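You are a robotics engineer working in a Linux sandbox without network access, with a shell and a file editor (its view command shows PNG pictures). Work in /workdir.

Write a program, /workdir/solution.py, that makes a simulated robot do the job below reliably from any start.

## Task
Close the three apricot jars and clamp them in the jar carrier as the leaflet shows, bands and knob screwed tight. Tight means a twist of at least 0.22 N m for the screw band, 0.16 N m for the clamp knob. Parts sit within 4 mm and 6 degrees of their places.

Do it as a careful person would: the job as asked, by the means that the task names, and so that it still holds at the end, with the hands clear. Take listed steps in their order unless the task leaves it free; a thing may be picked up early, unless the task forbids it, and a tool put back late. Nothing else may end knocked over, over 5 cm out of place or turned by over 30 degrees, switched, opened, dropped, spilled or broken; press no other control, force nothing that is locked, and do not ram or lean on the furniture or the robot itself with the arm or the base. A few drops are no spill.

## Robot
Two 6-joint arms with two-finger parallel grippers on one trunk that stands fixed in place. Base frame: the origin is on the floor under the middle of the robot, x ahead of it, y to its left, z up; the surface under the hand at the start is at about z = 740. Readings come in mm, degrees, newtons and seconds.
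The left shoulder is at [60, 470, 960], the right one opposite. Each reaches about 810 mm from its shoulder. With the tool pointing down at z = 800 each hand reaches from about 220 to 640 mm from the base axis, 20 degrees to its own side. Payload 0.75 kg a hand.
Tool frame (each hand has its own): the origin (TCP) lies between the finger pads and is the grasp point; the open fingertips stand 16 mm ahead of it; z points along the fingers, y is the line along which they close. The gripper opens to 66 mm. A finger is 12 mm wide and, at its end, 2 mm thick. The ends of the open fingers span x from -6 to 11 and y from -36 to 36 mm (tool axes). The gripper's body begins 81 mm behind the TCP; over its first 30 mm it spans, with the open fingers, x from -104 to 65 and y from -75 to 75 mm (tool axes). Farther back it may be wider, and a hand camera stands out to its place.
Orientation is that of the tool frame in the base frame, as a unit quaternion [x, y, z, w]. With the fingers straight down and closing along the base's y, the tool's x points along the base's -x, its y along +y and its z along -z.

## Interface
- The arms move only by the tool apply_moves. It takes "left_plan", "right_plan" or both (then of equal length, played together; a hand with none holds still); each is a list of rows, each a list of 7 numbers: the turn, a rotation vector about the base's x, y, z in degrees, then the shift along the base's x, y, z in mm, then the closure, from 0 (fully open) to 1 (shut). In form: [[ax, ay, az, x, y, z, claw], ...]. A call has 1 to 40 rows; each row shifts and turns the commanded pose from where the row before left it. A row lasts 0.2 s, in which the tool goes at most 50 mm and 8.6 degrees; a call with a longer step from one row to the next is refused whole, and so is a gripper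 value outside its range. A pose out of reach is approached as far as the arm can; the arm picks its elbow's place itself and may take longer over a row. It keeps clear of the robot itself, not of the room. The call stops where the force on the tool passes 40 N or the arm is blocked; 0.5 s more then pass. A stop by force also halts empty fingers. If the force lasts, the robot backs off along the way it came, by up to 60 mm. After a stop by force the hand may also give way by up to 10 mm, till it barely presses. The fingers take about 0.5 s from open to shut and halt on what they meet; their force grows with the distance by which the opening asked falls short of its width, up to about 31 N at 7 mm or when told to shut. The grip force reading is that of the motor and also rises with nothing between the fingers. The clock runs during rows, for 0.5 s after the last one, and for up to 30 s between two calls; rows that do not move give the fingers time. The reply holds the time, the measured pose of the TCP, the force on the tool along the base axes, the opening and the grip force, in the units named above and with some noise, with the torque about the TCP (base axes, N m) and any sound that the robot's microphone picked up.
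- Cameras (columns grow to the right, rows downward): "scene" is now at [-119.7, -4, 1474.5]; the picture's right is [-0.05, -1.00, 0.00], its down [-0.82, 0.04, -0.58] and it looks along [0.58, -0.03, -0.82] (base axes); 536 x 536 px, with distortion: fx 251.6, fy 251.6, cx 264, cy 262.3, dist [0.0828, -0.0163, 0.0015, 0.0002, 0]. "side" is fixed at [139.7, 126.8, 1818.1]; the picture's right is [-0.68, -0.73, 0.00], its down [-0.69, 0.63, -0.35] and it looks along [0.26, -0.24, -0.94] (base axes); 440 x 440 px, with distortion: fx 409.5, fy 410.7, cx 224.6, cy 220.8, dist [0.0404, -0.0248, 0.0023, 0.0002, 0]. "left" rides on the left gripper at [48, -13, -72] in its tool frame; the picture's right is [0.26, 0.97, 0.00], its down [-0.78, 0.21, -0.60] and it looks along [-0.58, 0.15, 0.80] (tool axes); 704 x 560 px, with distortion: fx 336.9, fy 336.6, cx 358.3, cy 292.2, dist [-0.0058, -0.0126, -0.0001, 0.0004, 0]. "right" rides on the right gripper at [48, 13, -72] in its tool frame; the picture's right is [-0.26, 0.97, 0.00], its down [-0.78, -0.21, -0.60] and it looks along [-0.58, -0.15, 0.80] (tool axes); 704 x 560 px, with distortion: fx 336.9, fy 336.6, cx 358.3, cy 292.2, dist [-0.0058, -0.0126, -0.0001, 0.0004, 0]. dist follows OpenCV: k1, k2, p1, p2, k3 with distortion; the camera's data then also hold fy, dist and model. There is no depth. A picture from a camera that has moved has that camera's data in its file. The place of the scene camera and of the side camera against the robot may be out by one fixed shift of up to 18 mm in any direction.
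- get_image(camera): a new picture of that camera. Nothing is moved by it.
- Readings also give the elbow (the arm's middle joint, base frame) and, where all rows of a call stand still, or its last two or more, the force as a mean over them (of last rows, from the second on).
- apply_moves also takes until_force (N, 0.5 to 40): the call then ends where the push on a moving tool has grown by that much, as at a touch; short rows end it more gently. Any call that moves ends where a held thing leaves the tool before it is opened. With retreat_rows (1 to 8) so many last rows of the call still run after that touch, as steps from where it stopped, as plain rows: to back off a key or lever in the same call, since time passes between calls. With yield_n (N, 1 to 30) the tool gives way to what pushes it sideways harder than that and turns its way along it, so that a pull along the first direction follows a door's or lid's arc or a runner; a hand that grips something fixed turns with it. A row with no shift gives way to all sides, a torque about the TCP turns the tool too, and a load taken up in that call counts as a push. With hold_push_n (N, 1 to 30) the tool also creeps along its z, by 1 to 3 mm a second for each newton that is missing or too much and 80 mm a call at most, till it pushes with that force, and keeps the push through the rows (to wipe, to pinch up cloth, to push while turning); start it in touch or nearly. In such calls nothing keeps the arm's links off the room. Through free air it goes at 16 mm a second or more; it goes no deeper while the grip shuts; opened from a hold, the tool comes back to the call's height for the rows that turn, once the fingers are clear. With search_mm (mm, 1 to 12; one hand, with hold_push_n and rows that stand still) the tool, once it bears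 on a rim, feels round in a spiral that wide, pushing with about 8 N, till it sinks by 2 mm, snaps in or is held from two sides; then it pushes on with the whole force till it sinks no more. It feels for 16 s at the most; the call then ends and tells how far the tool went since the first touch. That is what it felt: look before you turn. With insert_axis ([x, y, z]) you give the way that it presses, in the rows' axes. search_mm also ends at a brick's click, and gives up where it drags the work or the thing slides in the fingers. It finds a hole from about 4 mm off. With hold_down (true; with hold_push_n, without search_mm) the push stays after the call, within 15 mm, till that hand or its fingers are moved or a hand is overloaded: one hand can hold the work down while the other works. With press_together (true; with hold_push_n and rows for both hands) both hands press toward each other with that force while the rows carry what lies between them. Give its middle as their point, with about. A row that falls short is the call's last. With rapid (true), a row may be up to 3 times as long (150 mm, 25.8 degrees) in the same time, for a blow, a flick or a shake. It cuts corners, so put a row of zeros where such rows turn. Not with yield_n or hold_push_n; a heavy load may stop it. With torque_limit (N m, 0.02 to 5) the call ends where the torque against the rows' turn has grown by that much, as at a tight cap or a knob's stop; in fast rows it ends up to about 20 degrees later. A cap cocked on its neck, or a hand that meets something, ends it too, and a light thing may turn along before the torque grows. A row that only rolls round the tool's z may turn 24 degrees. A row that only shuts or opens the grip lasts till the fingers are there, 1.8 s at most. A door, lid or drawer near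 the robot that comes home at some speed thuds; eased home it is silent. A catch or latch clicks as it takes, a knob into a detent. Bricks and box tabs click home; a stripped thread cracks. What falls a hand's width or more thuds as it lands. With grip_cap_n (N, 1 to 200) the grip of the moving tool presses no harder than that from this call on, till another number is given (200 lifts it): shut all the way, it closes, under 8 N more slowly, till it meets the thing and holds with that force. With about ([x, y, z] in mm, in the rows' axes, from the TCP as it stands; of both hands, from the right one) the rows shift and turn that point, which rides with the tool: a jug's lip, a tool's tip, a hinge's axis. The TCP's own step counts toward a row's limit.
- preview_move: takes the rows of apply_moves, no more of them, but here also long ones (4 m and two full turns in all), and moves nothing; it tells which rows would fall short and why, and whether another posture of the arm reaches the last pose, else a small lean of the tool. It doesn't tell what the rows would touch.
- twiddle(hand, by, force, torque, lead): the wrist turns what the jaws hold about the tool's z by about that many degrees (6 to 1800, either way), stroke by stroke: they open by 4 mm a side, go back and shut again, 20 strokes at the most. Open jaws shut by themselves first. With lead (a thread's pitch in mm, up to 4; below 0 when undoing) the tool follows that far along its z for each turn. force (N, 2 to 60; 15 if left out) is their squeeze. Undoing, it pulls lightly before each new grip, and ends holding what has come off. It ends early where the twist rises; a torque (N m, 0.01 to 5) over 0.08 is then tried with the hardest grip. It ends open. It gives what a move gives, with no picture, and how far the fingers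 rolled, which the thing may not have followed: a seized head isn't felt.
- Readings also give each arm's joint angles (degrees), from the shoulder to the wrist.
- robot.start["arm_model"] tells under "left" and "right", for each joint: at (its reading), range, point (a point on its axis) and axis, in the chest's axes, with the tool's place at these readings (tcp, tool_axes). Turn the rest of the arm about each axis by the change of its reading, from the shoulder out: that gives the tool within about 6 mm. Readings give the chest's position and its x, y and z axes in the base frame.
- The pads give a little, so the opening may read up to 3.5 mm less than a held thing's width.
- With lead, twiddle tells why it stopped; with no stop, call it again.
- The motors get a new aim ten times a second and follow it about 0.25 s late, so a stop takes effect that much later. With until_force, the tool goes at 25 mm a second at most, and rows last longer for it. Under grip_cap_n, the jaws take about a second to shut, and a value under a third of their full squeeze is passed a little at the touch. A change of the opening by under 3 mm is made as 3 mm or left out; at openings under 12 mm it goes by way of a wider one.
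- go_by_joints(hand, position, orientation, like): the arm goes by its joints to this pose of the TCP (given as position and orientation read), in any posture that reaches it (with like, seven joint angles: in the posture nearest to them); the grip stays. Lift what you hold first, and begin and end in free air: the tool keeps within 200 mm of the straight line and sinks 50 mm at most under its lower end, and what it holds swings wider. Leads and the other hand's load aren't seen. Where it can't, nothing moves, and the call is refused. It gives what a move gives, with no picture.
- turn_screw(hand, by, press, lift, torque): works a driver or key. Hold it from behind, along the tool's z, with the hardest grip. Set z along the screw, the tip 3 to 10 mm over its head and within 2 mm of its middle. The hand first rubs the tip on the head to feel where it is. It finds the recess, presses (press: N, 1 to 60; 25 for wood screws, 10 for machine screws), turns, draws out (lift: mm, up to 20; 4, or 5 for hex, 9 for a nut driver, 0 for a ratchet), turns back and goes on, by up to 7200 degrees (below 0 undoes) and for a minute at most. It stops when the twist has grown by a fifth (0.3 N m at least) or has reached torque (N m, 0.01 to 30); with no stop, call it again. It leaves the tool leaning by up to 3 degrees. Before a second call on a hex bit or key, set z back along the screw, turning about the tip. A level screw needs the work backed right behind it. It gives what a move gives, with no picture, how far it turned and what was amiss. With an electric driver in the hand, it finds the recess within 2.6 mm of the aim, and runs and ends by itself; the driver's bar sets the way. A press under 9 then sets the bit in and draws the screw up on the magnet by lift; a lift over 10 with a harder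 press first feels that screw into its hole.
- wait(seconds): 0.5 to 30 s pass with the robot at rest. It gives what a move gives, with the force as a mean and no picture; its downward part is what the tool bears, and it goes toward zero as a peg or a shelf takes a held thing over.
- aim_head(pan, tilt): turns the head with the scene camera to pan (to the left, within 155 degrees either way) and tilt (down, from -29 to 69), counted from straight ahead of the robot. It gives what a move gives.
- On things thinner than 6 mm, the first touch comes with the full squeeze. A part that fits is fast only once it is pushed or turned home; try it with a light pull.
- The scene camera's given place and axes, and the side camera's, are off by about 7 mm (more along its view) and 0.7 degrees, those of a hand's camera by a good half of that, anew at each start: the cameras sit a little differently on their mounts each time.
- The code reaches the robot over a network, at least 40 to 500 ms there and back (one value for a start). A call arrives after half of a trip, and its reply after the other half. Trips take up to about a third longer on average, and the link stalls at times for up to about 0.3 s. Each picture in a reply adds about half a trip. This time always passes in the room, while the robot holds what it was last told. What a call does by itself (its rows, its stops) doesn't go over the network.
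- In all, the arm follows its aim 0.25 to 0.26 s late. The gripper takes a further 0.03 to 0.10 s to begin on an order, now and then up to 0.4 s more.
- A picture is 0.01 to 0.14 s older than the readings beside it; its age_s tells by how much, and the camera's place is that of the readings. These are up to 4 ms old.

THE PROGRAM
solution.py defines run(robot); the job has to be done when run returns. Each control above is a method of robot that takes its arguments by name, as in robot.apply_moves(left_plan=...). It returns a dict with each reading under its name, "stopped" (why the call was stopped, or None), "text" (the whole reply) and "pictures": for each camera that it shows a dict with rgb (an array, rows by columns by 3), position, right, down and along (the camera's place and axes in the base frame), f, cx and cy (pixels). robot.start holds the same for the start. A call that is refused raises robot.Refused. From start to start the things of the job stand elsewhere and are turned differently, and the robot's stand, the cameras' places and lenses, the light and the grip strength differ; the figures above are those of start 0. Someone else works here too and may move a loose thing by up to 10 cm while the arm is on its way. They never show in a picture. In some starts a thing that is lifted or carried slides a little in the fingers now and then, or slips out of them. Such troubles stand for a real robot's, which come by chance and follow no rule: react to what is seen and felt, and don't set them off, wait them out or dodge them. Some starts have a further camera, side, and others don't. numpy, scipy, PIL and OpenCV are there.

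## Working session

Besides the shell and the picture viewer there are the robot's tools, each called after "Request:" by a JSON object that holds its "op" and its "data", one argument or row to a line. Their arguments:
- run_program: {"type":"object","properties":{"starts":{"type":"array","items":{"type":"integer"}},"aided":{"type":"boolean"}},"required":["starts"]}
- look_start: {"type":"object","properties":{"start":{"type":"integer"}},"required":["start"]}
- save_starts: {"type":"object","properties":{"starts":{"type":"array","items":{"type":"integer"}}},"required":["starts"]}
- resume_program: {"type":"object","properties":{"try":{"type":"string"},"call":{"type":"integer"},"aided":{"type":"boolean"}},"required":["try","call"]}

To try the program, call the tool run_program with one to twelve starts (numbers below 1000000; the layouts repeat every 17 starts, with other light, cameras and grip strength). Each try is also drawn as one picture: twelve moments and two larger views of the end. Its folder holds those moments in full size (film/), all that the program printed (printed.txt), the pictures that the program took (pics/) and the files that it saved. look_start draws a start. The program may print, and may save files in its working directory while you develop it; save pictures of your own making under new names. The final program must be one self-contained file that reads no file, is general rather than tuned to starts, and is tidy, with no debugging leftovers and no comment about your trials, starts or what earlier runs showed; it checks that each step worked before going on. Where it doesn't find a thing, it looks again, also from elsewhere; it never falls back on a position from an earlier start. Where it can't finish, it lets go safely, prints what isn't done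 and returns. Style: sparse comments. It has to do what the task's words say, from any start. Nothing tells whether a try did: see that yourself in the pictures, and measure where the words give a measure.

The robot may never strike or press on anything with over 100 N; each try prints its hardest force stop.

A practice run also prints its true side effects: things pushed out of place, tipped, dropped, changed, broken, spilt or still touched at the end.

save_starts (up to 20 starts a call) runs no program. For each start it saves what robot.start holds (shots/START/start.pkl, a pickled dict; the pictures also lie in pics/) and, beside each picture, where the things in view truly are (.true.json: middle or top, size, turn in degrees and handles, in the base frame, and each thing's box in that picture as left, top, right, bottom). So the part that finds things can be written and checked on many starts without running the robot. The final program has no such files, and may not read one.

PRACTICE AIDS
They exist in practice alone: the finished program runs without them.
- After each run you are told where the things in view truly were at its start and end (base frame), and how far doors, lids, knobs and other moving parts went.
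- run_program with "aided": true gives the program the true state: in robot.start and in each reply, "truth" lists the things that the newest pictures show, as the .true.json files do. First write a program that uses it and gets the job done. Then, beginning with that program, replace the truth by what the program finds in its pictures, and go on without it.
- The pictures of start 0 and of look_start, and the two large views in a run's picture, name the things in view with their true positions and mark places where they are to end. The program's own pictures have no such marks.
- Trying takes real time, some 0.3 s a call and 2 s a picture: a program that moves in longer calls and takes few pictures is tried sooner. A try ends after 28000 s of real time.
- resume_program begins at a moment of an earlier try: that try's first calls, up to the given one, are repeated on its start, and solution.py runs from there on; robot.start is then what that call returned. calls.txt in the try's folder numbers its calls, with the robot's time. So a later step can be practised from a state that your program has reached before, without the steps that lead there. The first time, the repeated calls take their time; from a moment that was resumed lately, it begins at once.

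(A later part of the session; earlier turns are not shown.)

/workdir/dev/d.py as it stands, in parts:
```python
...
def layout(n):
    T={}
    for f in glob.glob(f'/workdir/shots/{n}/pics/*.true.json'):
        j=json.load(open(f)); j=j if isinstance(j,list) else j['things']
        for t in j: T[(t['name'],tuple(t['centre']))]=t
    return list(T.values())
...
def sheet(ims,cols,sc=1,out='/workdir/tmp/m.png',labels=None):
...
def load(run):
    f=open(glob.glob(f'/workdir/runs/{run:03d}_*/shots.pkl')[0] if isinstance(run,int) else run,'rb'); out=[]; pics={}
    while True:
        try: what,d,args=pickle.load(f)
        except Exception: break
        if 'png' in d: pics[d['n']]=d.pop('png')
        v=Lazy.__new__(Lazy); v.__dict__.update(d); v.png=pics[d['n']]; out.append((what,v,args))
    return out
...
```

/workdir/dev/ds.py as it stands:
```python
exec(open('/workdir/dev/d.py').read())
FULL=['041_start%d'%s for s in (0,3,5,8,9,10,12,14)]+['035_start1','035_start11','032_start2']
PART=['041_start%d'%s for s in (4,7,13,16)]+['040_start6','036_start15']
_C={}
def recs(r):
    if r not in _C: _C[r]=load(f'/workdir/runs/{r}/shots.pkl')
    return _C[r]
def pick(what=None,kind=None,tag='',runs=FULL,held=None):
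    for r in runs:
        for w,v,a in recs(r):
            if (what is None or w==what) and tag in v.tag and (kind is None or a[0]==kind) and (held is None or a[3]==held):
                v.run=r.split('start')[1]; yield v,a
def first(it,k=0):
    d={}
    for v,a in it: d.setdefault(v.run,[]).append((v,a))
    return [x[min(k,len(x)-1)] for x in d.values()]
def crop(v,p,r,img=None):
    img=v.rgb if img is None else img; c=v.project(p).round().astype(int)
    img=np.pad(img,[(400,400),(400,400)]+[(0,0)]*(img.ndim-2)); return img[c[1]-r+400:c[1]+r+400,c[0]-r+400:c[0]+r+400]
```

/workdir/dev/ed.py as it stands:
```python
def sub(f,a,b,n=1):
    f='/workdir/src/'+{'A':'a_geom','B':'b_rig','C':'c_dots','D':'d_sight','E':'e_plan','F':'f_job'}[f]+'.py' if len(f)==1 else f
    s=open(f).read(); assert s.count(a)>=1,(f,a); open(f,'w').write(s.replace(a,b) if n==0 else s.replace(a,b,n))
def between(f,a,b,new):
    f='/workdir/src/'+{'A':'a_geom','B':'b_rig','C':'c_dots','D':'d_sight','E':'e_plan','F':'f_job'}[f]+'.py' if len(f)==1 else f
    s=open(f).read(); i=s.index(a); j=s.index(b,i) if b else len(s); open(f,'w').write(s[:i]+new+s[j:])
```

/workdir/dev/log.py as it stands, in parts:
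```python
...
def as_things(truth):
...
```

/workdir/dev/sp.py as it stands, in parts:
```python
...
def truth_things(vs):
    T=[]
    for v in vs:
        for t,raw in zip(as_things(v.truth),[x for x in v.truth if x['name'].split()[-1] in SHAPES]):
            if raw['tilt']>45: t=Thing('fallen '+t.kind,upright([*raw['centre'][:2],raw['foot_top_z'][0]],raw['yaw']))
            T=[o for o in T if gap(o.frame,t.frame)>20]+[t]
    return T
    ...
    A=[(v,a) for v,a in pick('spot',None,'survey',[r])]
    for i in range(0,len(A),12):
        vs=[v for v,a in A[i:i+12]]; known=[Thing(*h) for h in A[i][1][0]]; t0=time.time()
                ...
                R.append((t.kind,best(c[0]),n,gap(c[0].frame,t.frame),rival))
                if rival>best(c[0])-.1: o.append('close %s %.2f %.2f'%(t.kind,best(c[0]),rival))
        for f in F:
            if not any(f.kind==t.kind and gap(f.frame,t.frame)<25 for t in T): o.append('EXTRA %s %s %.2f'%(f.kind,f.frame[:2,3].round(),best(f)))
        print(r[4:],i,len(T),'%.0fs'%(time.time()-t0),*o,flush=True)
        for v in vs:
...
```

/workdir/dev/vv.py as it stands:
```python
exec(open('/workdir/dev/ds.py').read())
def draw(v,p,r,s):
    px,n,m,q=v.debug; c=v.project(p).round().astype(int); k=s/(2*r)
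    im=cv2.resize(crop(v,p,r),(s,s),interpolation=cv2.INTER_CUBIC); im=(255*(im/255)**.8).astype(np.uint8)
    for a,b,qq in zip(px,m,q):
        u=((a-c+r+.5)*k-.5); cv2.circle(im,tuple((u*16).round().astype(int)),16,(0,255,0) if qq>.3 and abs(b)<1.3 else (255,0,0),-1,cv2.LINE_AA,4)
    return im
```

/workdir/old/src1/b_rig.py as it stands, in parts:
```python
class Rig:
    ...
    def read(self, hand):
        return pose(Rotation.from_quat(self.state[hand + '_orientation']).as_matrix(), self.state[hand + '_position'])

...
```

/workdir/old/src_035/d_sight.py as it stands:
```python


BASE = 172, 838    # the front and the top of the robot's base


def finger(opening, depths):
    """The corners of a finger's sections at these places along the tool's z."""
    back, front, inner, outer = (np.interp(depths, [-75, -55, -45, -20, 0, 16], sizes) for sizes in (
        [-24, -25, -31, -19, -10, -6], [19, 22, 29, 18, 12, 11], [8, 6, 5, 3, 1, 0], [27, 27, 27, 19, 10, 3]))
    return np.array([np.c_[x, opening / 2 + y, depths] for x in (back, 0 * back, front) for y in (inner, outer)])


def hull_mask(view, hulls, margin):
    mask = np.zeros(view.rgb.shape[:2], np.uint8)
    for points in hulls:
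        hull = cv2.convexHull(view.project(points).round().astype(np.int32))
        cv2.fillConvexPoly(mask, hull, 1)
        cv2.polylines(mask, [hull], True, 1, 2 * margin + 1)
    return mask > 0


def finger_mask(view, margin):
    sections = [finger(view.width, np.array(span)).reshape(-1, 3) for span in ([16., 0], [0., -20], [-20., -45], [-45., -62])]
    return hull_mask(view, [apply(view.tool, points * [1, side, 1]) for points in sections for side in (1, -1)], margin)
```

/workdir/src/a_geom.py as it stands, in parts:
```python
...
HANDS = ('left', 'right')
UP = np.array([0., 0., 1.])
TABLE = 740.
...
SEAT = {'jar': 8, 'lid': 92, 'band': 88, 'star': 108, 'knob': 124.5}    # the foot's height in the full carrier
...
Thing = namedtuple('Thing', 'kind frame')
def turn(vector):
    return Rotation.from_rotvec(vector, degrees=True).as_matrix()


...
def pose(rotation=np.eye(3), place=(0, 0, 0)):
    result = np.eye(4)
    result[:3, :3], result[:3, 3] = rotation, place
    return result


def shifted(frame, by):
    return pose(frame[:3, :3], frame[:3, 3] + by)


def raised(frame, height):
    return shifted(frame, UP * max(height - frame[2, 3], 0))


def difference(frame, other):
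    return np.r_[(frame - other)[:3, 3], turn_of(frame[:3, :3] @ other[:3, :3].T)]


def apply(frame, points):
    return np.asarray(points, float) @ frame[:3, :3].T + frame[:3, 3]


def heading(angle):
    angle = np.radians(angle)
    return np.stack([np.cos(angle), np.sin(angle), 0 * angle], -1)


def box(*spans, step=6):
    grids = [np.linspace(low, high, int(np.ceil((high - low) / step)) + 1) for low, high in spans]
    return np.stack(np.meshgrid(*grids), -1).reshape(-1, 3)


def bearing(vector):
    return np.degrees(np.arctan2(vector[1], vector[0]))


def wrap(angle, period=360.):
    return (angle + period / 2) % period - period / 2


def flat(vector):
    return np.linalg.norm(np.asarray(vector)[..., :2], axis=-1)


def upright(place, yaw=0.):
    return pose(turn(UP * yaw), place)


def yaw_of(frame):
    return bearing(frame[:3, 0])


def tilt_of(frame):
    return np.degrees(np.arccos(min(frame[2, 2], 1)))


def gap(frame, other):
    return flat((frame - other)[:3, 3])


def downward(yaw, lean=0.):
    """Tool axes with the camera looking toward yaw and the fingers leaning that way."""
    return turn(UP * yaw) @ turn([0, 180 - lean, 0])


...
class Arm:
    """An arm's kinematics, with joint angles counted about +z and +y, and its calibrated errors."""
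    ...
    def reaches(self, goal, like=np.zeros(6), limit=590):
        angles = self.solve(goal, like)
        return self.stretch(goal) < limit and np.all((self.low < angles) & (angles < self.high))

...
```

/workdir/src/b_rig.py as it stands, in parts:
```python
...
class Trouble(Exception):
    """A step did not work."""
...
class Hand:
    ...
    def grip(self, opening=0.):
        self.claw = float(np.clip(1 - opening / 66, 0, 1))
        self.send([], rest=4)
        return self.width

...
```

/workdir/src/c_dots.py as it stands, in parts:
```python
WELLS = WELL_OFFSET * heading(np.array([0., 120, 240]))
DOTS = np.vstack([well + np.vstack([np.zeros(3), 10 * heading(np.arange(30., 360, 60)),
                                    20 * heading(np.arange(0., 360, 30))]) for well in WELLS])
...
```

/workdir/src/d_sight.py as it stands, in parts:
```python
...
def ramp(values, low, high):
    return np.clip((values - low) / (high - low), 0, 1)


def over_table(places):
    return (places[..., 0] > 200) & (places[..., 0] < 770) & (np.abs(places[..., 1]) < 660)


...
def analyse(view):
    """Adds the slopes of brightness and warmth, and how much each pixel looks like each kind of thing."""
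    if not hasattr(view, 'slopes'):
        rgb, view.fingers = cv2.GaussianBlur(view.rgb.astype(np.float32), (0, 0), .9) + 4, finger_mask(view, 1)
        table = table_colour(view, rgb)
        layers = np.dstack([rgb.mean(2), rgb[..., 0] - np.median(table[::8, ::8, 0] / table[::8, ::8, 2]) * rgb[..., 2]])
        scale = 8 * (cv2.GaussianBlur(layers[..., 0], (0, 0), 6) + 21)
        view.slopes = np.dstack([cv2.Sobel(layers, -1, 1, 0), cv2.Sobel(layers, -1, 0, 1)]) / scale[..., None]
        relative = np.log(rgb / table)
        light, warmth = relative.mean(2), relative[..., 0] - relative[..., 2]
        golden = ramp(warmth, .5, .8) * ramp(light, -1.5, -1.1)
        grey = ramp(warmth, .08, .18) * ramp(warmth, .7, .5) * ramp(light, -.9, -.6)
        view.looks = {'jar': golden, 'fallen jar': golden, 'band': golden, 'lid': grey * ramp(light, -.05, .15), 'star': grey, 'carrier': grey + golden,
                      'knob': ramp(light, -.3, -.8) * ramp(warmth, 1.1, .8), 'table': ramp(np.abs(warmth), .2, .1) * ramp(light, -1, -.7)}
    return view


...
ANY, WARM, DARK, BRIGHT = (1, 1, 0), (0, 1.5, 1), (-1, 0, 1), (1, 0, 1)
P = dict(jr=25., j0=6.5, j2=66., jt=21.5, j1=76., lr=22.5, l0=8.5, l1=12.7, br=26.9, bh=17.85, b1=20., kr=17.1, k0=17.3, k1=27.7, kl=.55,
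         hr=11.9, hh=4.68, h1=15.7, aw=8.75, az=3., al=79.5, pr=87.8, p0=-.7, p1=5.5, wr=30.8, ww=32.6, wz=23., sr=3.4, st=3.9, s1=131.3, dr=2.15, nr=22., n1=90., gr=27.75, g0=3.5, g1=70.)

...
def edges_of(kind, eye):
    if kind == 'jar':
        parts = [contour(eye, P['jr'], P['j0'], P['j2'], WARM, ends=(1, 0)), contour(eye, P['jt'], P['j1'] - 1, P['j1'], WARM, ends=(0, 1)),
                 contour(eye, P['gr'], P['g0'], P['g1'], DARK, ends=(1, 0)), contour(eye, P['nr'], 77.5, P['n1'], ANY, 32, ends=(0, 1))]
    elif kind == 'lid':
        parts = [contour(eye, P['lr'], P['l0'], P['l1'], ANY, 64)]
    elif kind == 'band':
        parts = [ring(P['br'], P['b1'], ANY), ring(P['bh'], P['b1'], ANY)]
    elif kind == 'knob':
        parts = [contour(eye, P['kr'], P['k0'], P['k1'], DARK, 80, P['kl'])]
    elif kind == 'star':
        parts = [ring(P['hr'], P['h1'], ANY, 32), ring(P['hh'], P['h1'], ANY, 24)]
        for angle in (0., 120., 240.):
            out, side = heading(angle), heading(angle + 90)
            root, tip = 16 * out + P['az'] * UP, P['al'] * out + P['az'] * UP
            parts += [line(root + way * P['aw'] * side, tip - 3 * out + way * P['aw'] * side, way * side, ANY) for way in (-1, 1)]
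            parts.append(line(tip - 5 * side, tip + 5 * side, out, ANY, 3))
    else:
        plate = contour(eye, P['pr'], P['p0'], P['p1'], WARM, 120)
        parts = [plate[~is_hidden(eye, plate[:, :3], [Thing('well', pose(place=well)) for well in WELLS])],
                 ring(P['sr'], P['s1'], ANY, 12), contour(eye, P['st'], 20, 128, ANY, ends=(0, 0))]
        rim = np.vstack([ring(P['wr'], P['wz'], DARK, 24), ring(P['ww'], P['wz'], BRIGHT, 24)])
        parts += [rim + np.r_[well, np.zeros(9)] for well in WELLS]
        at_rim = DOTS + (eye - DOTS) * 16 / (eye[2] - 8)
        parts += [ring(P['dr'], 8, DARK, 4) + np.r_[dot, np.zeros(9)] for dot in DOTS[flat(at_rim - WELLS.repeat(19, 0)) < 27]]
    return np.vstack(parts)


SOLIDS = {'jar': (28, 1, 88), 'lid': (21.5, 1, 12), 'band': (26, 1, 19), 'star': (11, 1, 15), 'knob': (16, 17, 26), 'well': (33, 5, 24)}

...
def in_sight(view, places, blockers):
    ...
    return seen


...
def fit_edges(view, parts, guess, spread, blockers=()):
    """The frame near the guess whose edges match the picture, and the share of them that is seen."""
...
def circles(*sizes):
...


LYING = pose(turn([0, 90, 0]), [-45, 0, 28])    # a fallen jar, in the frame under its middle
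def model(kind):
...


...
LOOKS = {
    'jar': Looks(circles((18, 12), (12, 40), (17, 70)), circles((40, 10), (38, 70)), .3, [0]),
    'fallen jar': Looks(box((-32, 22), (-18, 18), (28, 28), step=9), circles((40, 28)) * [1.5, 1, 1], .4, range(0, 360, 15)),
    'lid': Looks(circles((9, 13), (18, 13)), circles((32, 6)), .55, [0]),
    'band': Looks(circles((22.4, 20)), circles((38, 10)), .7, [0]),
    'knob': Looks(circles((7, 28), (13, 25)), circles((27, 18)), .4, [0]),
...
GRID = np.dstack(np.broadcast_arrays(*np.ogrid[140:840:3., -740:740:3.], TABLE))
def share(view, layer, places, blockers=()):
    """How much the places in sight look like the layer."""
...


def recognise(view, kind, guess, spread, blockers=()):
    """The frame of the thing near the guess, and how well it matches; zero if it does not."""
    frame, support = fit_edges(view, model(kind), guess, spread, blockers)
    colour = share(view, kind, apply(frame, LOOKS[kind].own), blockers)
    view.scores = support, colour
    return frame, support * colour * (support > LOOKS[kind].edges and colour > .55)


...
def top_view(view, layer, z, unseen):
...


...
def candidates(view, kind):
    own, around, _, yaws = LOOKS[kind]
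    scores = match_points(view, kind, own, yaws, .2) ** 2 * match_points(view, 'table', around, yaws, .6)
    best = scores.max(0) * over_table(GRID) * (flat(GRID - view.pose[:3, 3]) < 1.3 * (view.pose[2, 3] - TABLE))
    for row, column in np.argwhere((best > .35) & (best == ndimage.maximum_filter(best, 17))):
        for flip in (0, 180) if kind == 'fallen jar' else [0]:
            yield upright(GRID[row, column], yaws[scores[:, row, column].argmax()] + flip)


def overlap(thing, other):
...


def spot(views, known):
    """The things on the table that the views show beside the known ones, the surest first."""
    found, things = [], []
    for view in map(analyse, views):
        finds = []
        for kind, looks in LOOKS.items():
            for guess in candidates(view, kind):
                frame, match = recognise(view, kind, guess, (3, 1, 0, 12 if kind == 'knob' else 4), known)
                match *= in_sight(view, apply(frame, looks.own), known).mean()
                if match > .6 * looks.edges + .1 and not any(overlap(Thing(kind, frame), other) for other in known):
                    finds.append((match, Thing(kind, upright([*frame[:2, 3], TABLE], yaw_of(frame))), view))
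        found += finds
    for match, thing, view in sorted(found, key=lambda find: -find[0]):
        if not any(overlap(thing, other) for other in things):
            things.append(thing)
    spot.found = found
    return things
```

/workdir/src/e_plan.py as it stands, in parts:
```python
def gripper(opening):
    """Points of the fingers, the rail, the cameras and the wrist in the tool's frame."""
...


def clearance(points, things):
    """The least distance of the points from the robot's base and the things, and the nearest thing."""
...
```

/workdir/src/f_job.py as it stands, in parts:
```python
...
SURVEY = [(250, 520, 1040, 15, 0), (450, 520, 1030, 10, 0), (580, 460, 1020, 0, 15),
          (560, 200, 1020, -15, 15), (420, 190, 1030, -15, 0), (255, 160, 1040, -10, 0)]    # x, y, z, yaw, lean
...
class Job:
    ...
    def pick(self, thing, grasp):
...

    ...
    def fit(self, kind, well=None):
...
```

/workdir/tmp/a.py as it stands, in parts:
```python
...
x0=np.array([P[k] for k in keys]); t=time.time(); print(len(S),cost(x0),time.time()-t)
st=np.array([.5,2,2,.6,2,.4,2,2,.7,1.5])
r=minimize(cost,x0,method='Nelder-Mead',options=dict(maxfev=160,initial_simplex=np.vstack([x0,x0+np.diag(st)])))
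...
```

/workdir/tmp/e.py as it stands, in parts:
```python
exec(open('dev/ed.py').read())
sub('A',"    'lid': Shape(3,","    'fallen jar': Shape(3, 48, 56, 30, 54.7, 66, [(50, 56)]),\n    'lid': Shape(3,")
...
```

View /workdir/tmp/m.png

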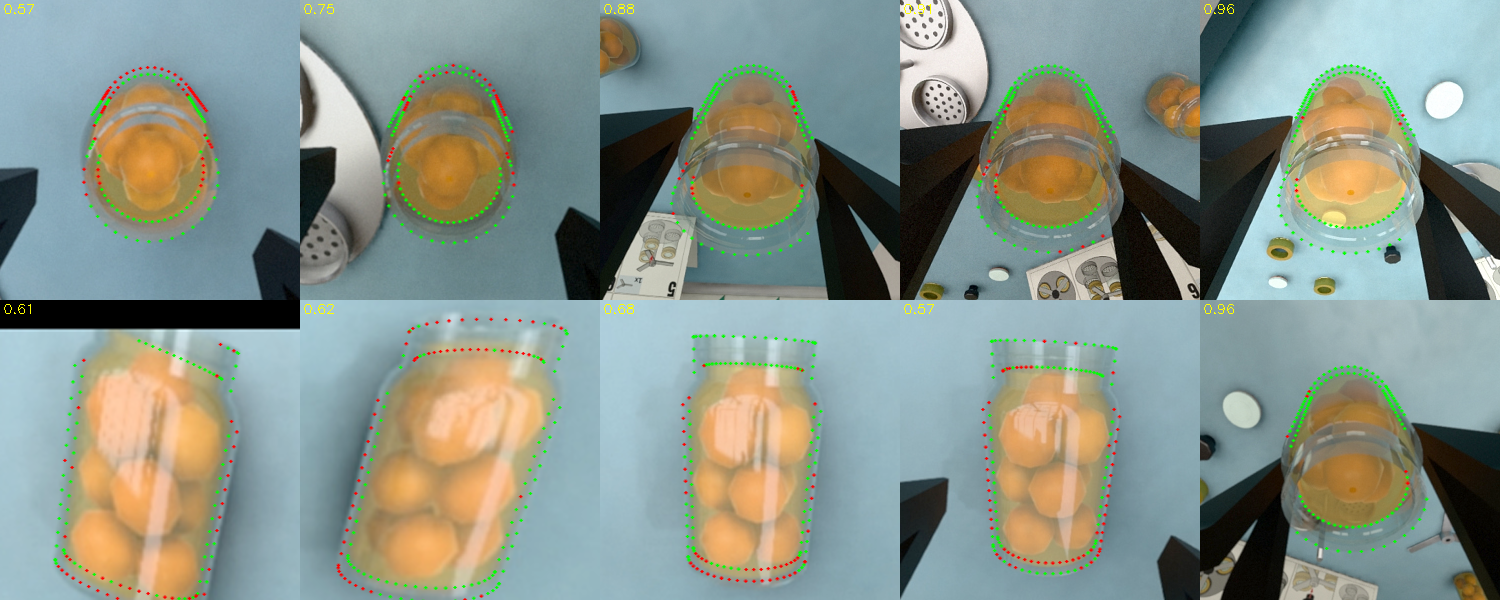

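```bash
cd /workdir; python - <<'E'
exec(open('dev/ed.py').read())
sub('D',"jr=25., j0=6.5, j2=66., jt=21.5, j1=76.,","jr=25., j0=4., j2=67., jt=19.2, j1=79.7,")
sub('D',"nr=22., n1=90., gr=27.75, g0=3.5, g1=70.","nr=22.5, n1=90., gr=27.7, g0=1.5, g1=68.")
sub('D',"P['g1'], DARK, ends","P['g1'], ANY, ends")
E
sed -i 's/\]\*2$/]*3/; s/st=np.array(\[.5,2,2,.6,2,.4,2,2,.7,1.5\])/st=np.array([.4,1,2,.4,1,.3,1,2,.5,-1])/' tmp/a.py; python tmp/a.py | tail -2
```

```text
33 -0.5211073380753733 0.5390539169311523
-0.5780471103906336 {'jr': 25.15, 'j0': 5.06, 'j2': 66.26, 'jt': 18.84, 'j1': 79.97, 'gr': 27.84, 'g0': 1.26, 'g1': 66.93, 'nr': 22.76, 'n1': 88.84}
```

```bash
cd /workdir; python - <<'E'
exec(open('dev/ed.py').read())
sub('D',"jr=25., j0=4., j2=67., jt=19.2, j1=79.7,","jr=25.15, j0=4.8, j2=66.3, jt=19., j1=79.9,")
sub('D',"nr=22.5, n1=90., gr=27.7, g0=1.5, g1=68.","nr=22.7, n1=89., gr=27.8, g0=1.2, g1=67.")
between('D',"def spot(views, known):",None,'''def finds_in(view, known):
    for kind, looks in LOOKS.items():
        for guess in candidates(analyse(view), kind):
            frame, match = recognise(view, kind, guess, (3, 1, 0, 12 if kind == 'knob' else 4), known)
            match *= in_sight(view, apply(frame, looks.own), known).mean()
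            apart = share(view, 'table', apply(frame, looks.around), [Thing(part, frame @ local) for part, local in model(kind)])
            thing = Thing(kind, upright([*frame[:2, 3], TABLE], yaw_of(frame)))
            if match > looks.edges + .1 and apart > .62 and not any(overlap(thing, other) for other in known):
                yield match, thing


def spot(views, known):
    """The things on the table that the views show beside the known ones, the surest first."""
    def votes(find):
        kind, frame = find[1]
        return sum(match ** 3 for match, other in finds if other.kind == kind and gap(other.frame, frame) < 18
                   and (kind != 'fallen jar' or other.frame[:3, 0] @ frame[:3, 0] > .9)), find[0]

    finds, things = [find for view in views for find in finds_in(view, known)], []
    for _, thing in sorted(finds, key=votes, reverse=True):
        if not any(overlap(thing, other) for other in things):
            things.append(thing)
    spot.found = [(votes(f)[0], f[1], f[0]) for f in finds]
    return things
''')
sub('dev/sp.py',"if raw['tilt']>45:","if raw['tilt']>45 and t.kind=='jar':")
sub('dev/sp.py',"if rival>best(c[0])-.1:","if rival>best(c[0])*.6:")
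sub('dev/sp.py',"for i in range(0,len(A),12):","for i in range(0,min(len(A),48 if 'start7' in r else 24),12):")
sub('dev/sp.py',"print(r[4:],i,len(T),'%.0fs'%(time.time()-t0),*o,flush=True)","print(r[9:],i,len(T),*o,end=' | ',flush=True)")
E
time python dev/sp.py
```

```text
0 0 11 MISS jar [ 564. -260.] EXTRA fallen jar [ 568. -265.] 1.08 | 0 12 11 | 3 0 11 | 5 0 11 | 5 12 10 | 8 0 11 | 9 0 11 | 10 0 11 | 10 12 7 | 12 0 11 | 12 12 11 MISS lid [ 512. -163.] | 14 0 11 | 1 0 11 | 1 12 2 | 11 0 11 | 11 12 1 | 2 0 11 | 2 12 11 | 4 0 11 MISS band [334.  -4.] | 7 0 11 | 7 12 10 | 7 24 9 | 7 36 9 | 13 0 11 | 13 12 11 | 16 0 11 close jar 0.67 0.40 | 16 12 11 close jar 0.52 0.37 close jar 0.41 0.34 | 6 0 11 | 15 0 11 | 15 12 11 | jar 72 match,n,gap,rival [0.07 0.17 0.48 1.07] [1. 1. 2. 4.] [ 0.3   1.28  3.6  16.24] [0.   0.   0.13 0.52]
fallen jar 2 match,n,gap,rival [0.35 0.37 0.45 0.55] [1.  1.1 1.5 2. ] [3.38 3.53 4.13 4.89] [0. 0. 0. 0.]
lid 82 match,n,gap,rival [0.64 2.77 4.42 9.73] [ 1.  3.  5. 10.] [ 0.46  1.16  4.35 10.05] [0. 0. 0. 0.]
band 83 match,n,gap,rival [0.58 1.97 3.   6.7 ] [1. 2. 3. 7.] [0.46 1.62 4.48 9.38] [0. 0. 0. 0.]
knob 30 match,n,gap,rival [0.88 1.14 1.69 3.46] [1. 2. 3. 4.] [1.36 2.21 3.92 7.93] [0. 0. 0. 0.]
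star 29 match,n,gap,rival [ 0.5   4.21  7.82 28.  ] [ 1.   4.8  9.  30. ] [ 0.26  2.19  4.81 12.12] [0. 0. 0. 0.]
real	3m48.854s
user	3m45.373s
sys	0m4.976s
```

```bash
cd /workdir; python - <<'E'
exec(open('dev/ed.py').read())
sub('D',"best = scores.max(0) * over_table","best = cv2.GaussianBlur(scores.max(0), (0, 0), 1.2) * over_table")
E
cat > tmp/a.py <<'E'
exec(open('/workdir/dev/vv.py').read())
ims=[];L=[]
for r,i,kinds,p in (('041_start0',0,('jar','fallen jar'),[564,-260]),('041_start12',12,('lid',),[512,-163]),('041_start4',0,('band',),[334,-4])):
    A=[(v,a) for v,a in pick('spot',None,'survey',[r])][i:i+12]; p=np.r_[p,750.]; known=[Thing(*h) for h in A[0][1][0]]
    print(r,known[0].frame[:3,3])
    for v,a in A:
        if not in_sight(analyse(v),p[None],[])[0] or flat(p-v.pose[:3,3])>450: continue
        o=''
        for kind in kinds:
            for g in candidates(v,kind):
                if flat(g[:3,3]-p)<30:
                    f,m=recognise(v,kind,g,(3,1,0,4),known); ap=share(v,'table',apply(f,LOOKS[kind].around),[Thing(part,f@l) for part,l in model(kind)])
                    o+=' %s e%.2f c%.2f a%.2f'%(kind[0],*v.scores,ap)
        print(v.n,o); ims.append(crop(v,p,80)); L.append('%s %d'%(r[9:],v.n))
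sheet(ims,8,1.1,labels=L)
E
python tmp/a.py
```

```text
041_start0 [485.9 -93.5 740. ]
10  j e0.24 c0.77 a0.94 f e0.18 c0.70 a1.00 f e0.39 c0.70 a1.00
11  j e0.74 c0.96 a0.88 f e0.51 c0.99 a1.00 f e0.47 c0.96 a1.00
12  j e0.73 c1.00 a0.85 f e0.64 c1.00 a1.00 f e0.51 c1.00 a0.80
041_start12 [444. -22. 740.]
39  l e1.00 c1.00 a1.00
041_start4 [515.1 -49.8 740. ]
5 
6 
12 
```

View /workdir/tmp/m.png

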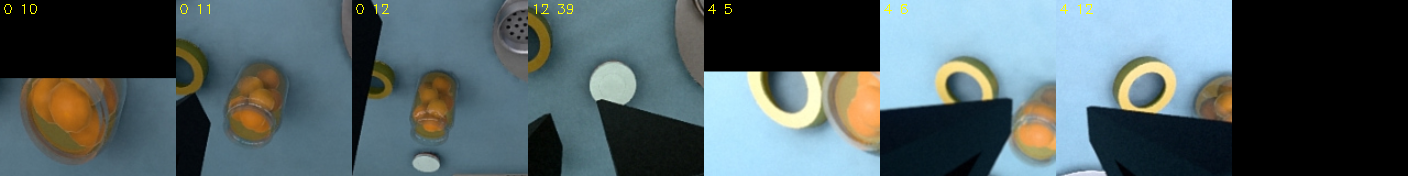

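```bash
cd /workdir; python - <<'E'
exec(open('dev/ed.py').read())
sub('D',"golden = ramp(warmth, .5, .8)","golden = ramp(warmth, .45, .7)")
E
cat > tmp/a.py <<'E'
exec(open('/workdir/dev/ds.py').read())
st=pickle.load(open('shots/0/start.pkl','rb')); arm=Arm(st,'left')
v=[v for v,a in pick('spot',None,'survey',['041_start3'])][0]; assert v.side=='left'; analyse(v); print(v.width)
G=box((230,760),(-620,620),(740,740),step=20); C=circles((34,10),(0,10),(28,60))[::3]
Pn=(G[:,None]+C).reshape(-1,3); mir=np.array([np.argmin(flat(G-g*[1,-1,1])) for g in G])
def cover(p):
    x,y,z,yaw,lean=p; g=pose(downward(yaw,lean),[x,y,z])
    if not(arm.reaches(g,limit=585) and x>235 and 985<z<1075 and y>60 and -5<=lean<=35): return None
    v.pose=g@arm.mount; s=in_sight(v,Pn,[]).reshape(len(G),-1).all(1); o=flat(G-v.pose[:3,3])/(v.pose[2,3]-740)
    return s*np.clip((1.3-o)/.6,0,1)
def total(S): c=sum(S); return c+c[mir]
def score(S): return np.mean(np.exp(-2*total(S)))
def show(S):
    t=total(S); print(score(S),np.quantile(t,[0,.01,.05,.5]).round(2)); return t
np.set_printoptions(precision=2)
def cv(p):
    x,y,z,yaw,lean=p; v.pose=pose(downward(yaw,lean),[x,y,z])@arm.mount; s=in_sight(v,Pn,[]).reshape(len(G),-1).all(1); o=flat(G-v.pose[:3,3])/(v.pose[2,3]-740); return s*np.clip((1.3-o)/.6,0,1)
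show([cv(p) for p in SURVEY])
rng=np.random.default_rng(0)
for N in (6,7):
    X=[np.array(p,float) for p in SURVEY]+[np.array([420,350,1030,0,10.])]*(N-6); S=[cv(p) for p in X]; b=score(S)
    for it in range(4000):
        i=rng.integers(N); p=X[i]+rng.normal(size=5)*[25,25,15,12,6]*rng.choice([.3,1,2]); p=(p/5).round()*5
        if abs(wrap(p[3]-bearing(p[:3]-arm.shoulder)))>75: continue
        c=cover(p)
        if c is None: continue
        s=score(S[:i]+[c]+S[i+1:])
        if s<b: b=s; X[i]=p; S[i]=c
    t=show(S); print([tuple(int(a) for a in p) for p in X])
E
time python tmp/a.py
```

```text
65.9Traceback (most recent call last):
  File "/workdir/tmp/a.py", line 18, in <module>
    show([cv(p) for p in SURVEY])
                         ^^^^^^
NameError: name 'SURVEY' is not defined

real	0m0.473s
user	0m0.626s
sys	0m0.052s
```

```bash
cd /workdir; sed -i '1a SURVEY=[(250, 520, 1040, 15, 0), (450, 520, 1030, 10, 0), (580, 460, 1020, 0, 15),(560, 200, 1020, -15, 15), (420, 190, 1030, -15, 0), (255, 160, 1040, -10, 0)]' tmp/a.py; time python tmp/a.py
```

```text
65.9
0.13320641425714255 [0.   0.   0.   1.55]
0.020402127501248223 [0.52 1.   1.25 2.2 ]
[(280, 485, 1070, 10, -5), (435, 365, 1070, 30, -5), (545, 400, 1070, -45, 0), (515, 240, 1070, 25, 10), (330, 140, 1070, 0, -5), (280, 100, 1070, -20, -5)]
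0.012514341449799708 [0.96 1.   1.76 2.45]
[(240, 505, 1070, -5, 0), (440, 485, 1070, 10, -5), (550, 430, 1070, -45, 10), (535, 230, 1070, -50, 15), (400, 195, 1070, -20, -5), (255, 90, 1070, -10, 0), (360, 315, 1070, 15, -5)]
real	0m8.283s
user	0m8.425s
sys	0m0.052s
```

```bash
cd /workdir; cat >> src/d_sight.py <<'E'


def seat_of(kind, well):
    """A part's place in the carrier's frame."""
    return pose(place=UP * SEAT[kind] + (0 if well is None else WELLS[well]))


def measure_carrier(view, guess, fitted, load=None):
    blockers = [Thing(kind, guess @ seat_of(kind, well)) for kind, well in fitted]
    blockers += [Thing(load.kind, view.tool @ load.frame)] if load else []
    frame, support = fit_edges(view, model('carrier'), guess, (4, 1.5, .4, 2), blockers)
    view.scores = support, len(view.debug[0])
    return frame if support > .5 else None


def find_carrier(views, fitted):
    """The widest thing on the table, turned so that its wells and what stands in them match."""
    sums = sum(np.array([top_view(view, layer, 6, 0) for layer in (analyse(view).looks['carrier'], np.ones_like(view.looks['carrier']))])
               / np.linalg.norm(GRID - view.pose[:3, 3], axis=2) ** 4 for view in views)
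    disc = cv2.getStructuringElement(cv2.MORPH_ELLIPSE, (59, 59))
    cover = cv2.filter2D(sums[0] / (sums[1] + 1e-13) * over_table(GRID), -1, disc / disc.sum())
    if cover.max() < .5:
        raise Trouble('the carrier was not found')
    middle = GRID.reshape(-1, 3)[cover.argmax()]
    view = max(views, key=lambda view: in_sight(view, middle + DOTS, []).mean() - flat(middle - view.pose[:3, 3]) / 1000)
    parts = model('carrier') + [Thing(kind, seat_of(kind, well)) for kind, well in fitted]
    fits = [fit_edges(view, parts, upright(middle, yaw), (4, 2, 0, 2)) for yaw in range(0, 360 if fitted else 120, 10)]
    find_carrier.debug = cover.max(), middle, sorted(f[1] for f in fits)[::-1][:4]
    return max(fits, key=lambda fit: fit[1])[0]
E
cat > tmp/a.py <<'E'
exec(open('/workdir/dev/vv.py').read())
np.set_printoptions(precision=2)
R={}; t0=time.time(); BAD=[]
for r in FULL[:8]:
    rows=[]
    for v,a in pick('carrier',None,'',[r]):
        load=Thing(*a[2]) if a[2] else None
        f=measure_carrier(v,a[0],a[1],load); s=v.scores
        tag=v.tag.split('/')[-1]+('' if not load else load.kind); key=(tag,min(len(a[1]),3) if len(a[1])<10 else 10) if not load else (tag,0)
        d=difference(f,a[0]) if f is not None else np.full(6,np.nan)
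        top=apply(f,131*UP)-apply(a[0],131*UP) if f is not None else d[:3]
        if f is None: BAD.append((r,v.n,v.tag,s))
        neg=0
        if v.n%4==0:
            measure_carrier(v,shifted(a[0],heading(v.n*77.)*35),a[1],load); neg=v.scores[0]
        rows.append((key,s,d,top,neg,v.side))
        for k in ('rgb','looks','slopes','fingers'): v.__dict__.pop(k,0)
    med=np.nanmedian([x[2] for x in rows if x[0][0]=='inspect'],0)
    for key,s,d,top,neg,side in rows: R.setdefault(key,[]).append([*s,flat(d-med),d[2],abs(d[5]-med[5]),flat(top-med[:3]),neg])
    print(r,med,round(time.time()-t0))
for k,A in sorted(R.items()):
    A=np.array(A); print(k,len(A),'sup',np.quantile(A[:,0],[0,.1,.5]),'n',A[:,1].min(),'xy',np.nanquantile(A[:,2],[.5,1]),'z',np.nanquantile(A[:,3],[0,.5,1]),'yaw',np.nanquantile(A[:,4],[.5,1]),'top',np.nanquantile(A[:,5],[.5,1]),'neg',A[:,6].max().round(2))
print(BAD)
E
time python tmp/a.py
```

```text
041_start0 [-2.35 -1.03  0.71  0.22 -0.01  0.4 ] 6Traceback (most recent call last):
  File "/workdir/tmp/a.py", line 6, in <module>
    for v,a in pick('carrier',None,'',[r]):
               ~~~~^^^^^^^^^^^^^^^^^^^^^^^
  File "<string>", line 10, in pick
  File "<string>", line 6, in recs
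TypeError: 'NoneType' object is not callable

real	0m6.109s
user	0m6.004s
sys	0m0.340s
```

```bash
cd /workdir; sed -i 's/load=Thing/ld=Thing/; s/a\[1\],load)/a[1],ld)/g; s/not load/not ld/g; s/load\.kind/ld.kind/' tmp/a.py; time python tmp/a.py
```

```text
041_start0 [-2.35 -1.03  0.71  0.22 -0.01  0.4 ] 6
041_start3 [ 0.21 -0.76 -0.58 -0.19 -0.03 -0.44] 10
041_start5 [-1.78  1.88  0.29  0.1  -0.07  0.24] 15
041_start8 [ 1.49 -0.13  0.4   0.14 -0.13  0.05] 20
041_start9 [ 2.76 -2.24 -0.08  0.12 -0.08 -0.3 ] 24
041_start10 [ 1.23  2.12  0.15 -0.07 -0.21  0.3 ] 29
041_start12 [-1.96 -1.71  0.39 -0.03 -0.17 -0.72] 33
041_start14 [ 0.18 -1.3  -1.03 -0.23 -0.25 -0.09] 38
('grab', 0) 18 sup [0.63 0.7  0.84] n 202.0 xy [1.38 3.93] z [-3.02  0.13  1.54] yaw [0.34 0.87] top [1.44 3.71] neg 0.2
('inspect', 0) 26 sup [0.14 0.89 0.93] n 307.0 xy [2.66 5.37] z [-3.33  0.18  1.26] yaw [0.4 2.6] top [2.23 5.21] neg 0.23
('inspect', 1) 17 sup [0.89 0.9  0.92] n 188.0 xy [0.4  1.03] z [-1.53 -0.02  0.95] yaw [0.07 0.26] top [0.64 1.28] neg 0.23
('inspect', 2) 16 sup [0.86 0.87 0.91] n 143.0 xy [0.48 1.  ] z [-1.6   0.07  1.02] yaw [0.16 0.38] top [0.88 1.43] neg 0.31
('inspect', 3) 189 sup [0.74 0.81 0.88] n 128.0 xy [0.44 1.8 ] z [-1.6   0.19  1.34] yaw [0.08 1.03] top [0.75 2.59] neg 0.38
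('inspect', 10) 49 sup [0.49 0.67 0.72] n 83.0 xy [0.47 2.32] z [-1.66  0.09  1.03] yaw [0.28 1.58] top [0.67 2.53] neg 0.23
('offerband', 0) 24 sup [0.78 0.8  0.88] n 80.0 xy [0.49 1.75] z [-1.7   0.01  0.77] yaw [0.11 0.7 ] top [0.56 2.4 ] neg 0.39
('offerjar', 0) 24 sup [0.8  0.88 0.92] n 85.0 xy [0.45 0.98] z [-1.53  0.08  0.9 ] yaw [0.07 0.38] top [0.49 1.26] neg 0.3
('offerknob', 0) 8 sup [0.66 0.67 0.7 ] n 98.0 xy [0.68 1.07] z [-0.81 -0.08  0.23] yaw [0.13 0.51] top [0.79 1.66] neg 0.15
('offerlid', 0) 25 sup [0.8  0.83 0.89] n 82.0 xy [0.45 1.72] z [-1.66  0.27  0.73] yaw [0.08 0.55] top [0.53 2.22] neg 0.41
('offerstar', 0) 8 sup [0.5  0.5  0.67] n 142.0 xy [0.32 0.96] z [0.01 0.55 0.93] yaw [0.08 0.71] top [0.69 0.97] neg 0.21
[('041_start0', 30, 'prepare/station_carrier/inspect', (np.float64(0.13673469387755102), 490)), ('041_start9', 164, 'fit/put_on/offer', (np.float64(0.5), 142)), ('041_start12', 204, 'fit/inspect', (np.float64(0.4925373134328358), 134))]
real	0m38.451s
user	0m37.707s
sys	0m1.215s
```

```bash
cd /workdir; python - <<'E'
exec(open('dev/ed.py').read())
sub('D',"'well': (33, 5, 24)}","'well': (33, 5, 24), 'arm': (10, -3, 0)}")
sub('D',"    frame, support = fit_edges(view, model('carrier'), guess, (4,","    blockers += [Thing('arm', frame @ pose(place=place)) for kind, frame in blockers if kind == 'star' for place in LOOKS[kind].own]\n    frame, support = fit_edges(view, model('carrier'), guess, (4,")
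E
cat > tmp/a.py <<'E'
exec(open('/workdir/dev/vv.py').read())
np.set_printoptions(precision=2)
R={}; N={}; BAD=[]
ORDER=[(k,w) for k in ('jar','lid','band') for w in range(3)]+[('star',None),('knob',None)]
OVER={'band':6,'knob':6.5}
for r in FULL[:8]:
    car=None; prev=None
    for what,v,a in recs('%s'%r):
        if what=='carrier' and 'inspect' in v.tag:
            f=measure_carrier(v,a[0],a[1]); 
            if f is None: print('nocar',r,v.n,v.scores); continue
            car=upright([*f[:2,3],TABLE],yaw_of(f)); fitted=a[1]; cz=f[2,3]-TABLE
            if 'fit/' in v.tag and len(fitted)<11 and prev==len(fitted):
                k,w=ORDER[len(fitted)]; g=shifted(car@seat_of(k,w),UP*OVER.get(k,0))
                f,m=recognise(v,k,g,(2.5,2.5,2,12 if k=='knob' else 3)); N.setdefault(k,[]).append([*v.scores,m])
            prev=len(fitted)
        if what=='measure' and 'inspect' in v.tag:
            k,g=a[0],a[1]; w=None if k in('star','knob') else int(np.argmin(flat(apply(car,WELLS)-g[:3,3])))
            seat=car@seat_of(k,w); g=pose(seat[:3,:3],[*seat[:2,3],g[2,3]])
            f,m=recognise(v,k,g,(2.5,2.5,2,12 if k=='knob' else 3)); 
            tz=[t.frame[2,3] for t in as_things(v.truth) if t.kind==k and gap(t.frame,g)<15]
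            d=difference(f,seat); key=(k,v.tag.split('/')[-2],round(g[2,3]-seat[2,3]))
            R.setdefault(key,[]).append([*v.scores,flat(d),f[2,3]-(tz[0] if tz else np.nan),tilt_of(f),abs(d[5]),(tz[0] if tz else np.nan)-seat[2,3],f[2,3]-(tz[0] if tz else np.nan)-cz])
            if not m: BAD.append((r[9:],v.n,key,np.round(v.scores,2)))
    for what,v,a in recs(r):
        for k in ('rgb','looks','slopes','fingers'): v.__dict__.pop(k,0)
for k,A in sorted(R.items()):
    A=np.array(A); q=lambda i,p:np.nanquantile(A[:,i],p).round(1 if i>1 else 2); print(k,len(A),'e',q(0,[0,.5]),'c',q(1,[0,.5]),'xy',q(2,[.5,1]),'dz',q(3,[0,.5,1]),'rel',q(7,[0,.5,1]),'tilt',q(4,[.5,1]),'yaw',q(5,1),'true',q(6,[0,.5,1]))
for k,A in N.items(): print('neg',k,len(A),np.max(A,0))
print(BAD)
E
time python tmp/a.py
```

```text
nocar 041_start0 30 (np.float64(0.13673469387755102), 490)
('band', 'fit', 6) 24 e [0.83 0.92] c [0.74 1.  ] xy [0.9 2.2] dz [-1.8 -0.3  0.6] rel [-1.  -0.3  0.4] tilt [0.4 0.7] yaw 0.0 true [6. 6. 6.]
('band', 'tighten', 0) 24 e [0.83 1.  ] c [0.42 1.  ] xy [1.1 1.9] dz [-1.6  0.2  1.6] rel [-1.  -0.   1.2] tilt [0.3 0.9] yaw 0.0 true [0. 0. 0.]
('band', 'tighten', 4) 25 e [0.84 0.95] c [0.51 1.  ] xy [1.1 2.9] dz [-1.4  0.1  2.1] rel [-0.8 -0.2  1.3] tilt [0.5 1. ] yaw 0.0 true [0. 6. 6.]
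('jar', 'fit', 0) 24 e [0.56 0.79] c [0.89 0.96] xy [0.7 5.2] dz [0.7 2.2 3.8] rel [0.7 2.1 3.8] tilt [0.3 0.9] yaw 0.0 true [0. 0. 0.]
('knob', 'fit', 6) 8 e [0.91 0.95] c [0.82 0.97] xy [0.8 1.9] dz [-3.4 -2.  -1. ] rel [-3.5 -2.  -1.1] tilt [0.6 0.9] yaw 20.1 true [5.5 5.5 6.5]
('knob', 'tighten', 0) 8 e [0.92 0.99] c [0.91 0.98] xy [0.8 1.7] dz [-4.5 -2.7 -2. ] rel [-3.3 -2.8 -1.9] tilt [0.3 0.7] yaw 22.7 true [0.5 0.5 0.5]
('knob', 'tighten', 4) 8 e [0.88 0.93] c [0.83 0.95] xy [0.7 1.9] dz [-3.5 -2.2 -1.3] rel [-3.1 -2.2 -1.2] tilt [0.6 0.9] yaw 19.9 true [5.5 5.5 6.5]
('lid', 'fit', 0) 48 e [0.95 1.  ] c [1. 1.] xy [1.1 3.3] dz [-3.4 -0.   1.2] rel [-1.8  0.   0.9] tilt [0.4 1.6] yaw 0.0 true [-0.5 -0.5 -0.5]
('star', 'fit', 0) 8 e [0.78 0.84] c [1. 1.] xy [0.8 1.5] dz [-0.5  0.3  0.6] rel [-0.8 -0.3  0.8] tilt [0.8 1.3] yaw 0.8 true [0. 0. 0.]
neg jar 26 [0.58 0.04 0.  ]
neg lid 26 [0.97 0.02 0.  ]
neg band 24 [0.49 0.3  0.  ]
neg star 9 [0.35 0.74 0.  ]
neg knob 8 [0.39 0.13 0.  ]
[('14', 148, ('band', 'tighten', 4), array([1.  , 0.51])), ('14', 149, ('band', 'tighten', 0), array([1.  , 0.42]))]
real	0m39.295s
user	0m35.645s
sys	0m4.099s
```

```bash
cd /workdir; sed -i 's/colour > .55)/colour > .3)/' src/d_sight.py; cat > tmp/a.py <<'E'
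exec(open('/workdir/dev/vv.py').read())
from scipy.optimize import minimize
kind=sys.argv[1]; keys=sys.argv[2].split(','); S=[]; ys=12 if kind=='knob' else 0
for r in FULL[:8]:
    car=None; n=0
    for what,v,a in recs(r):
        if what=='carrier' and 'inspect' in v.tag: last=v,a
        if what=='measure' and a[0]==kind and 'inspect' in v.tag and n<2:
            c=measure_carrier(last[0],last[1][0],last[1][1]); n+=1
            tz=[t.frame[2,3] for t in as_things(v.truth) if t.kind==kind and gap(t.frame,a[1])<15][0]+c[2,3]-TABLE
            f,s=fit_edges(v,model(kind),upright([*a[1][:2,3],tz]),(3,.05,.3,ys)); S.append((v,f,(1,.05,.3,1)))
for v,a in first(pick('measure',kind,'fit/pick/grab',FULL[:8],False)):
    f,s=fit_edges(v,model(kind),a[1],(5,.3,0,ys)); S.append((v,f,(1,.5,0,1)))
for v,a in first(pick('measure',kind,'fit/pick',FULL[:8],True)):
    f,s=fit_edges(v,model(kind),a[1],(3,1,3,ys)); S.append((v,f,(1,1,1.5,1)))
if kind=='jar':
    V_={v.n:v for w,v,a in recs('041_start7')}
    for n in (69,78,79): S+=[(V_[n],fit_edges(V_[n],model('fallen jar'),upright([460,414,TABLE],-175),(4,1,0,4))[0]@LYING,(1,1,.5,1))]*2
def cost(x):
    P.update(zip(keys,x)); c=[]
    for v,g,sp in S:
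        fit_edges(v,model(kind),g,sp); _,_,mm,q=v.debug; c.append(np.mean(q*np.exp(-.5*(mm/.9)**2)))
    return -np.mean(c)
x0=np.array([P[k] for k in keys]); print(len(S),cost(x0))
st=np.array([.15 if k=='kl' else .4 if k[1] in 'rhtw' else 1.5 for k in keys])
r=minimize(cost,x0,method='Nelder-Mead',options=dict(maxfev=int(sys.argv[3]),initial_simplex=np.vstack([x0,x0+np.diag(st)])))
print(kind,r.fun,dict(zip(keys,r.x.round(2).tolist())))
E
time python tmp/a.py knob kr,k0,k1,kl 70; python tmp/a.py jar jr,j0,j2,jt,j1,gr,g0,nr,n1 150
```

```text
32 -0.5757313482876173
knob -0.6616215407647195 {'kr': 16.73, 'k0': 18.39, 'k1': 28.38, 'kl': 0.54}
38 -0.5272987294883859
jar -0.5460995469948982 {'jr': 25.34, 'j0': 4.52, 'j2': 65.94, 'jt': 19.21, 'j1': 79.95, 'gr': 28.1, 'g0': 0.97, 'nr': 22.94, 'n1': 89.02}
real	0m33.247s
user	0m32.619s
sys	0m0.764s
```

```bash
cd /workdir; python - <<'E'
exec(open('dev/ed.py').read())
sub('D',"jr=25.15, j0=4.8, j2=66.3, jt=19., j1=79.9,","jr=25.3, j0=4.5, j2=66., jt=19.2, j1=80.,")
sub('D',"nr=22.7, n1=89., gr=27.8, g0=1.2, g1=67.","nr=22.9, n1=89., gr=28., g0=1., g1=67.")
sub('D',"kr=17.1, k0=17.3, k1=27.7, kl=.55","kr=16.75, k0=18.3, k1=28.2, kl=.55")
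E
cat > tmp/a.py <<'E'
exec(open('/workdir/dev/ds.py').read())
st=pickle.load(open('shots/0/start.pkl','rb')); arms=[Arm(st,s) for s in HANDS]; print(arms[0].low,arms[0].high)
J=[t.frame[:3,3] for n in range(17) for t in as_things(layout(n)) if t.kind=='jar']; print(len(J))
rng=np.random.default_rng(0); G=gripper(66)
def lying(mid,d,al,flip):
    ax=downward(d,-al)@turn(UP*flip); return pose(ax,mid+28*UP+heading(d)*8-6*ax[:,2])
res=[]
for p in J:
  for _ in range(4):
    d=rng.uniform(-180,180); mid=p+heading(d)*60+rng.normal(size=3)*[15,15,0]; ok=set()
    for arm in arms:
        for al in (-50,-35,-20,0,12,25,35,45):
            for flip in (0,180):
                g=lying(mid,d,al,flip); stops=[g,shifted(g,-60*g[:3,2]),raised(g,900)]
                if all(arm.reaches(s,limit=595) for s in stops) and apply(g,G)[:,2].min()>744 and clearance(apply(g,G),[])[0]>5: ok.add((al,flip))
    res.append(ok)
for name,f in (('any',lambda a,f:1),('a>=12 flip0',lambda a,f:a>=12 and f==0),('a>=12',lambda a,f:a>=12),('a>=0 flip0',lambda a,f:a>=0 and f==0),('a>=0',lambda a,f:a>=0),('a>=25',lambda a,f:a>=25)):
    print(name,np.mean([any(f(*o) for o in ok) for ok in res]).round(2))
arm=arms[0]
for al in (0,12,25,35,45):
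    for flip in (0,180):
        g=lying(np.array([0,0,740.]),0,al,flip); grip=np.linalg.inv(g)@upright([0,0,740])@LYING; o=[]
        for r in (300,375,450,525,600):
            ys=[]
            for sw in range(-180,180,15):
                ax=downward(sw,90-al)@turn(UP*flip); s=pose(ax,arm.shoulder*[1,1,0]+[r,0,740]-ax@grip[:3,3])
                if arm.reaches(s) and arm.reaches(shifted(s,80*UP)): ys.append(abs(sw))
            o.append((min(ys),max(ys)) if ys else None)
        print(al,flip,'tilt %.0f'%tilt_of(s@grip),'low %.0f'%(apply(s,G)[:,2].min()-740),o)
E
python tmp/a.py
```

```text
[-168. -103.    7. -168. -102. -168.] [168.  69. 173. 168. 123. 168.]
51
any 0.96
a>=12 flip0 0.8
a>=12 0.82
a>=0 flip0 0.83
a>=0 0.85
a>=25 0.73
0 0 tilt 0 low -11 [(30, 120), (30, 105), (0, 90), (0, 60), (0, 45)]
0 180 tilt 0 low -64 [(30, 120), (60, 105), (60, 90), (45, 60), (30, 45)]
12 0 tilt 0 low 6 [(30, 135), (0, 120), (0, 105), (0, 75), (0, 60)]
12 180 tilt 0 low -40 [(60, 135), (60, 120), (45, 105), (30, 75), (15, 60)]
25 0 tilt 0 low 28 [(0, 150), (0, 135), (0, 120), (0, 90), (0, 60)]
25 180 tilt 0 low -10 [(60, 180), (45, 135), (30, 120), (15, 90), (15, 60)]
35 0 tilt 0 low 38 [(0, 150), (0, 150), (0, 135), (0, 90), (0, 75)]
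35 180 tilt 0 low 16 [(60, 180), (30, 180), (30, 135), (15, 90), (15, 75)]
45 0 tilt 0 low 38 [(0, 150), (0, 150), (0, 150), (0, 105), (0, 75)]
45 180 tilt 0 low 42 [(30, 180), (15, 180), (15, 150), (15, 105), (15, 75)]
```

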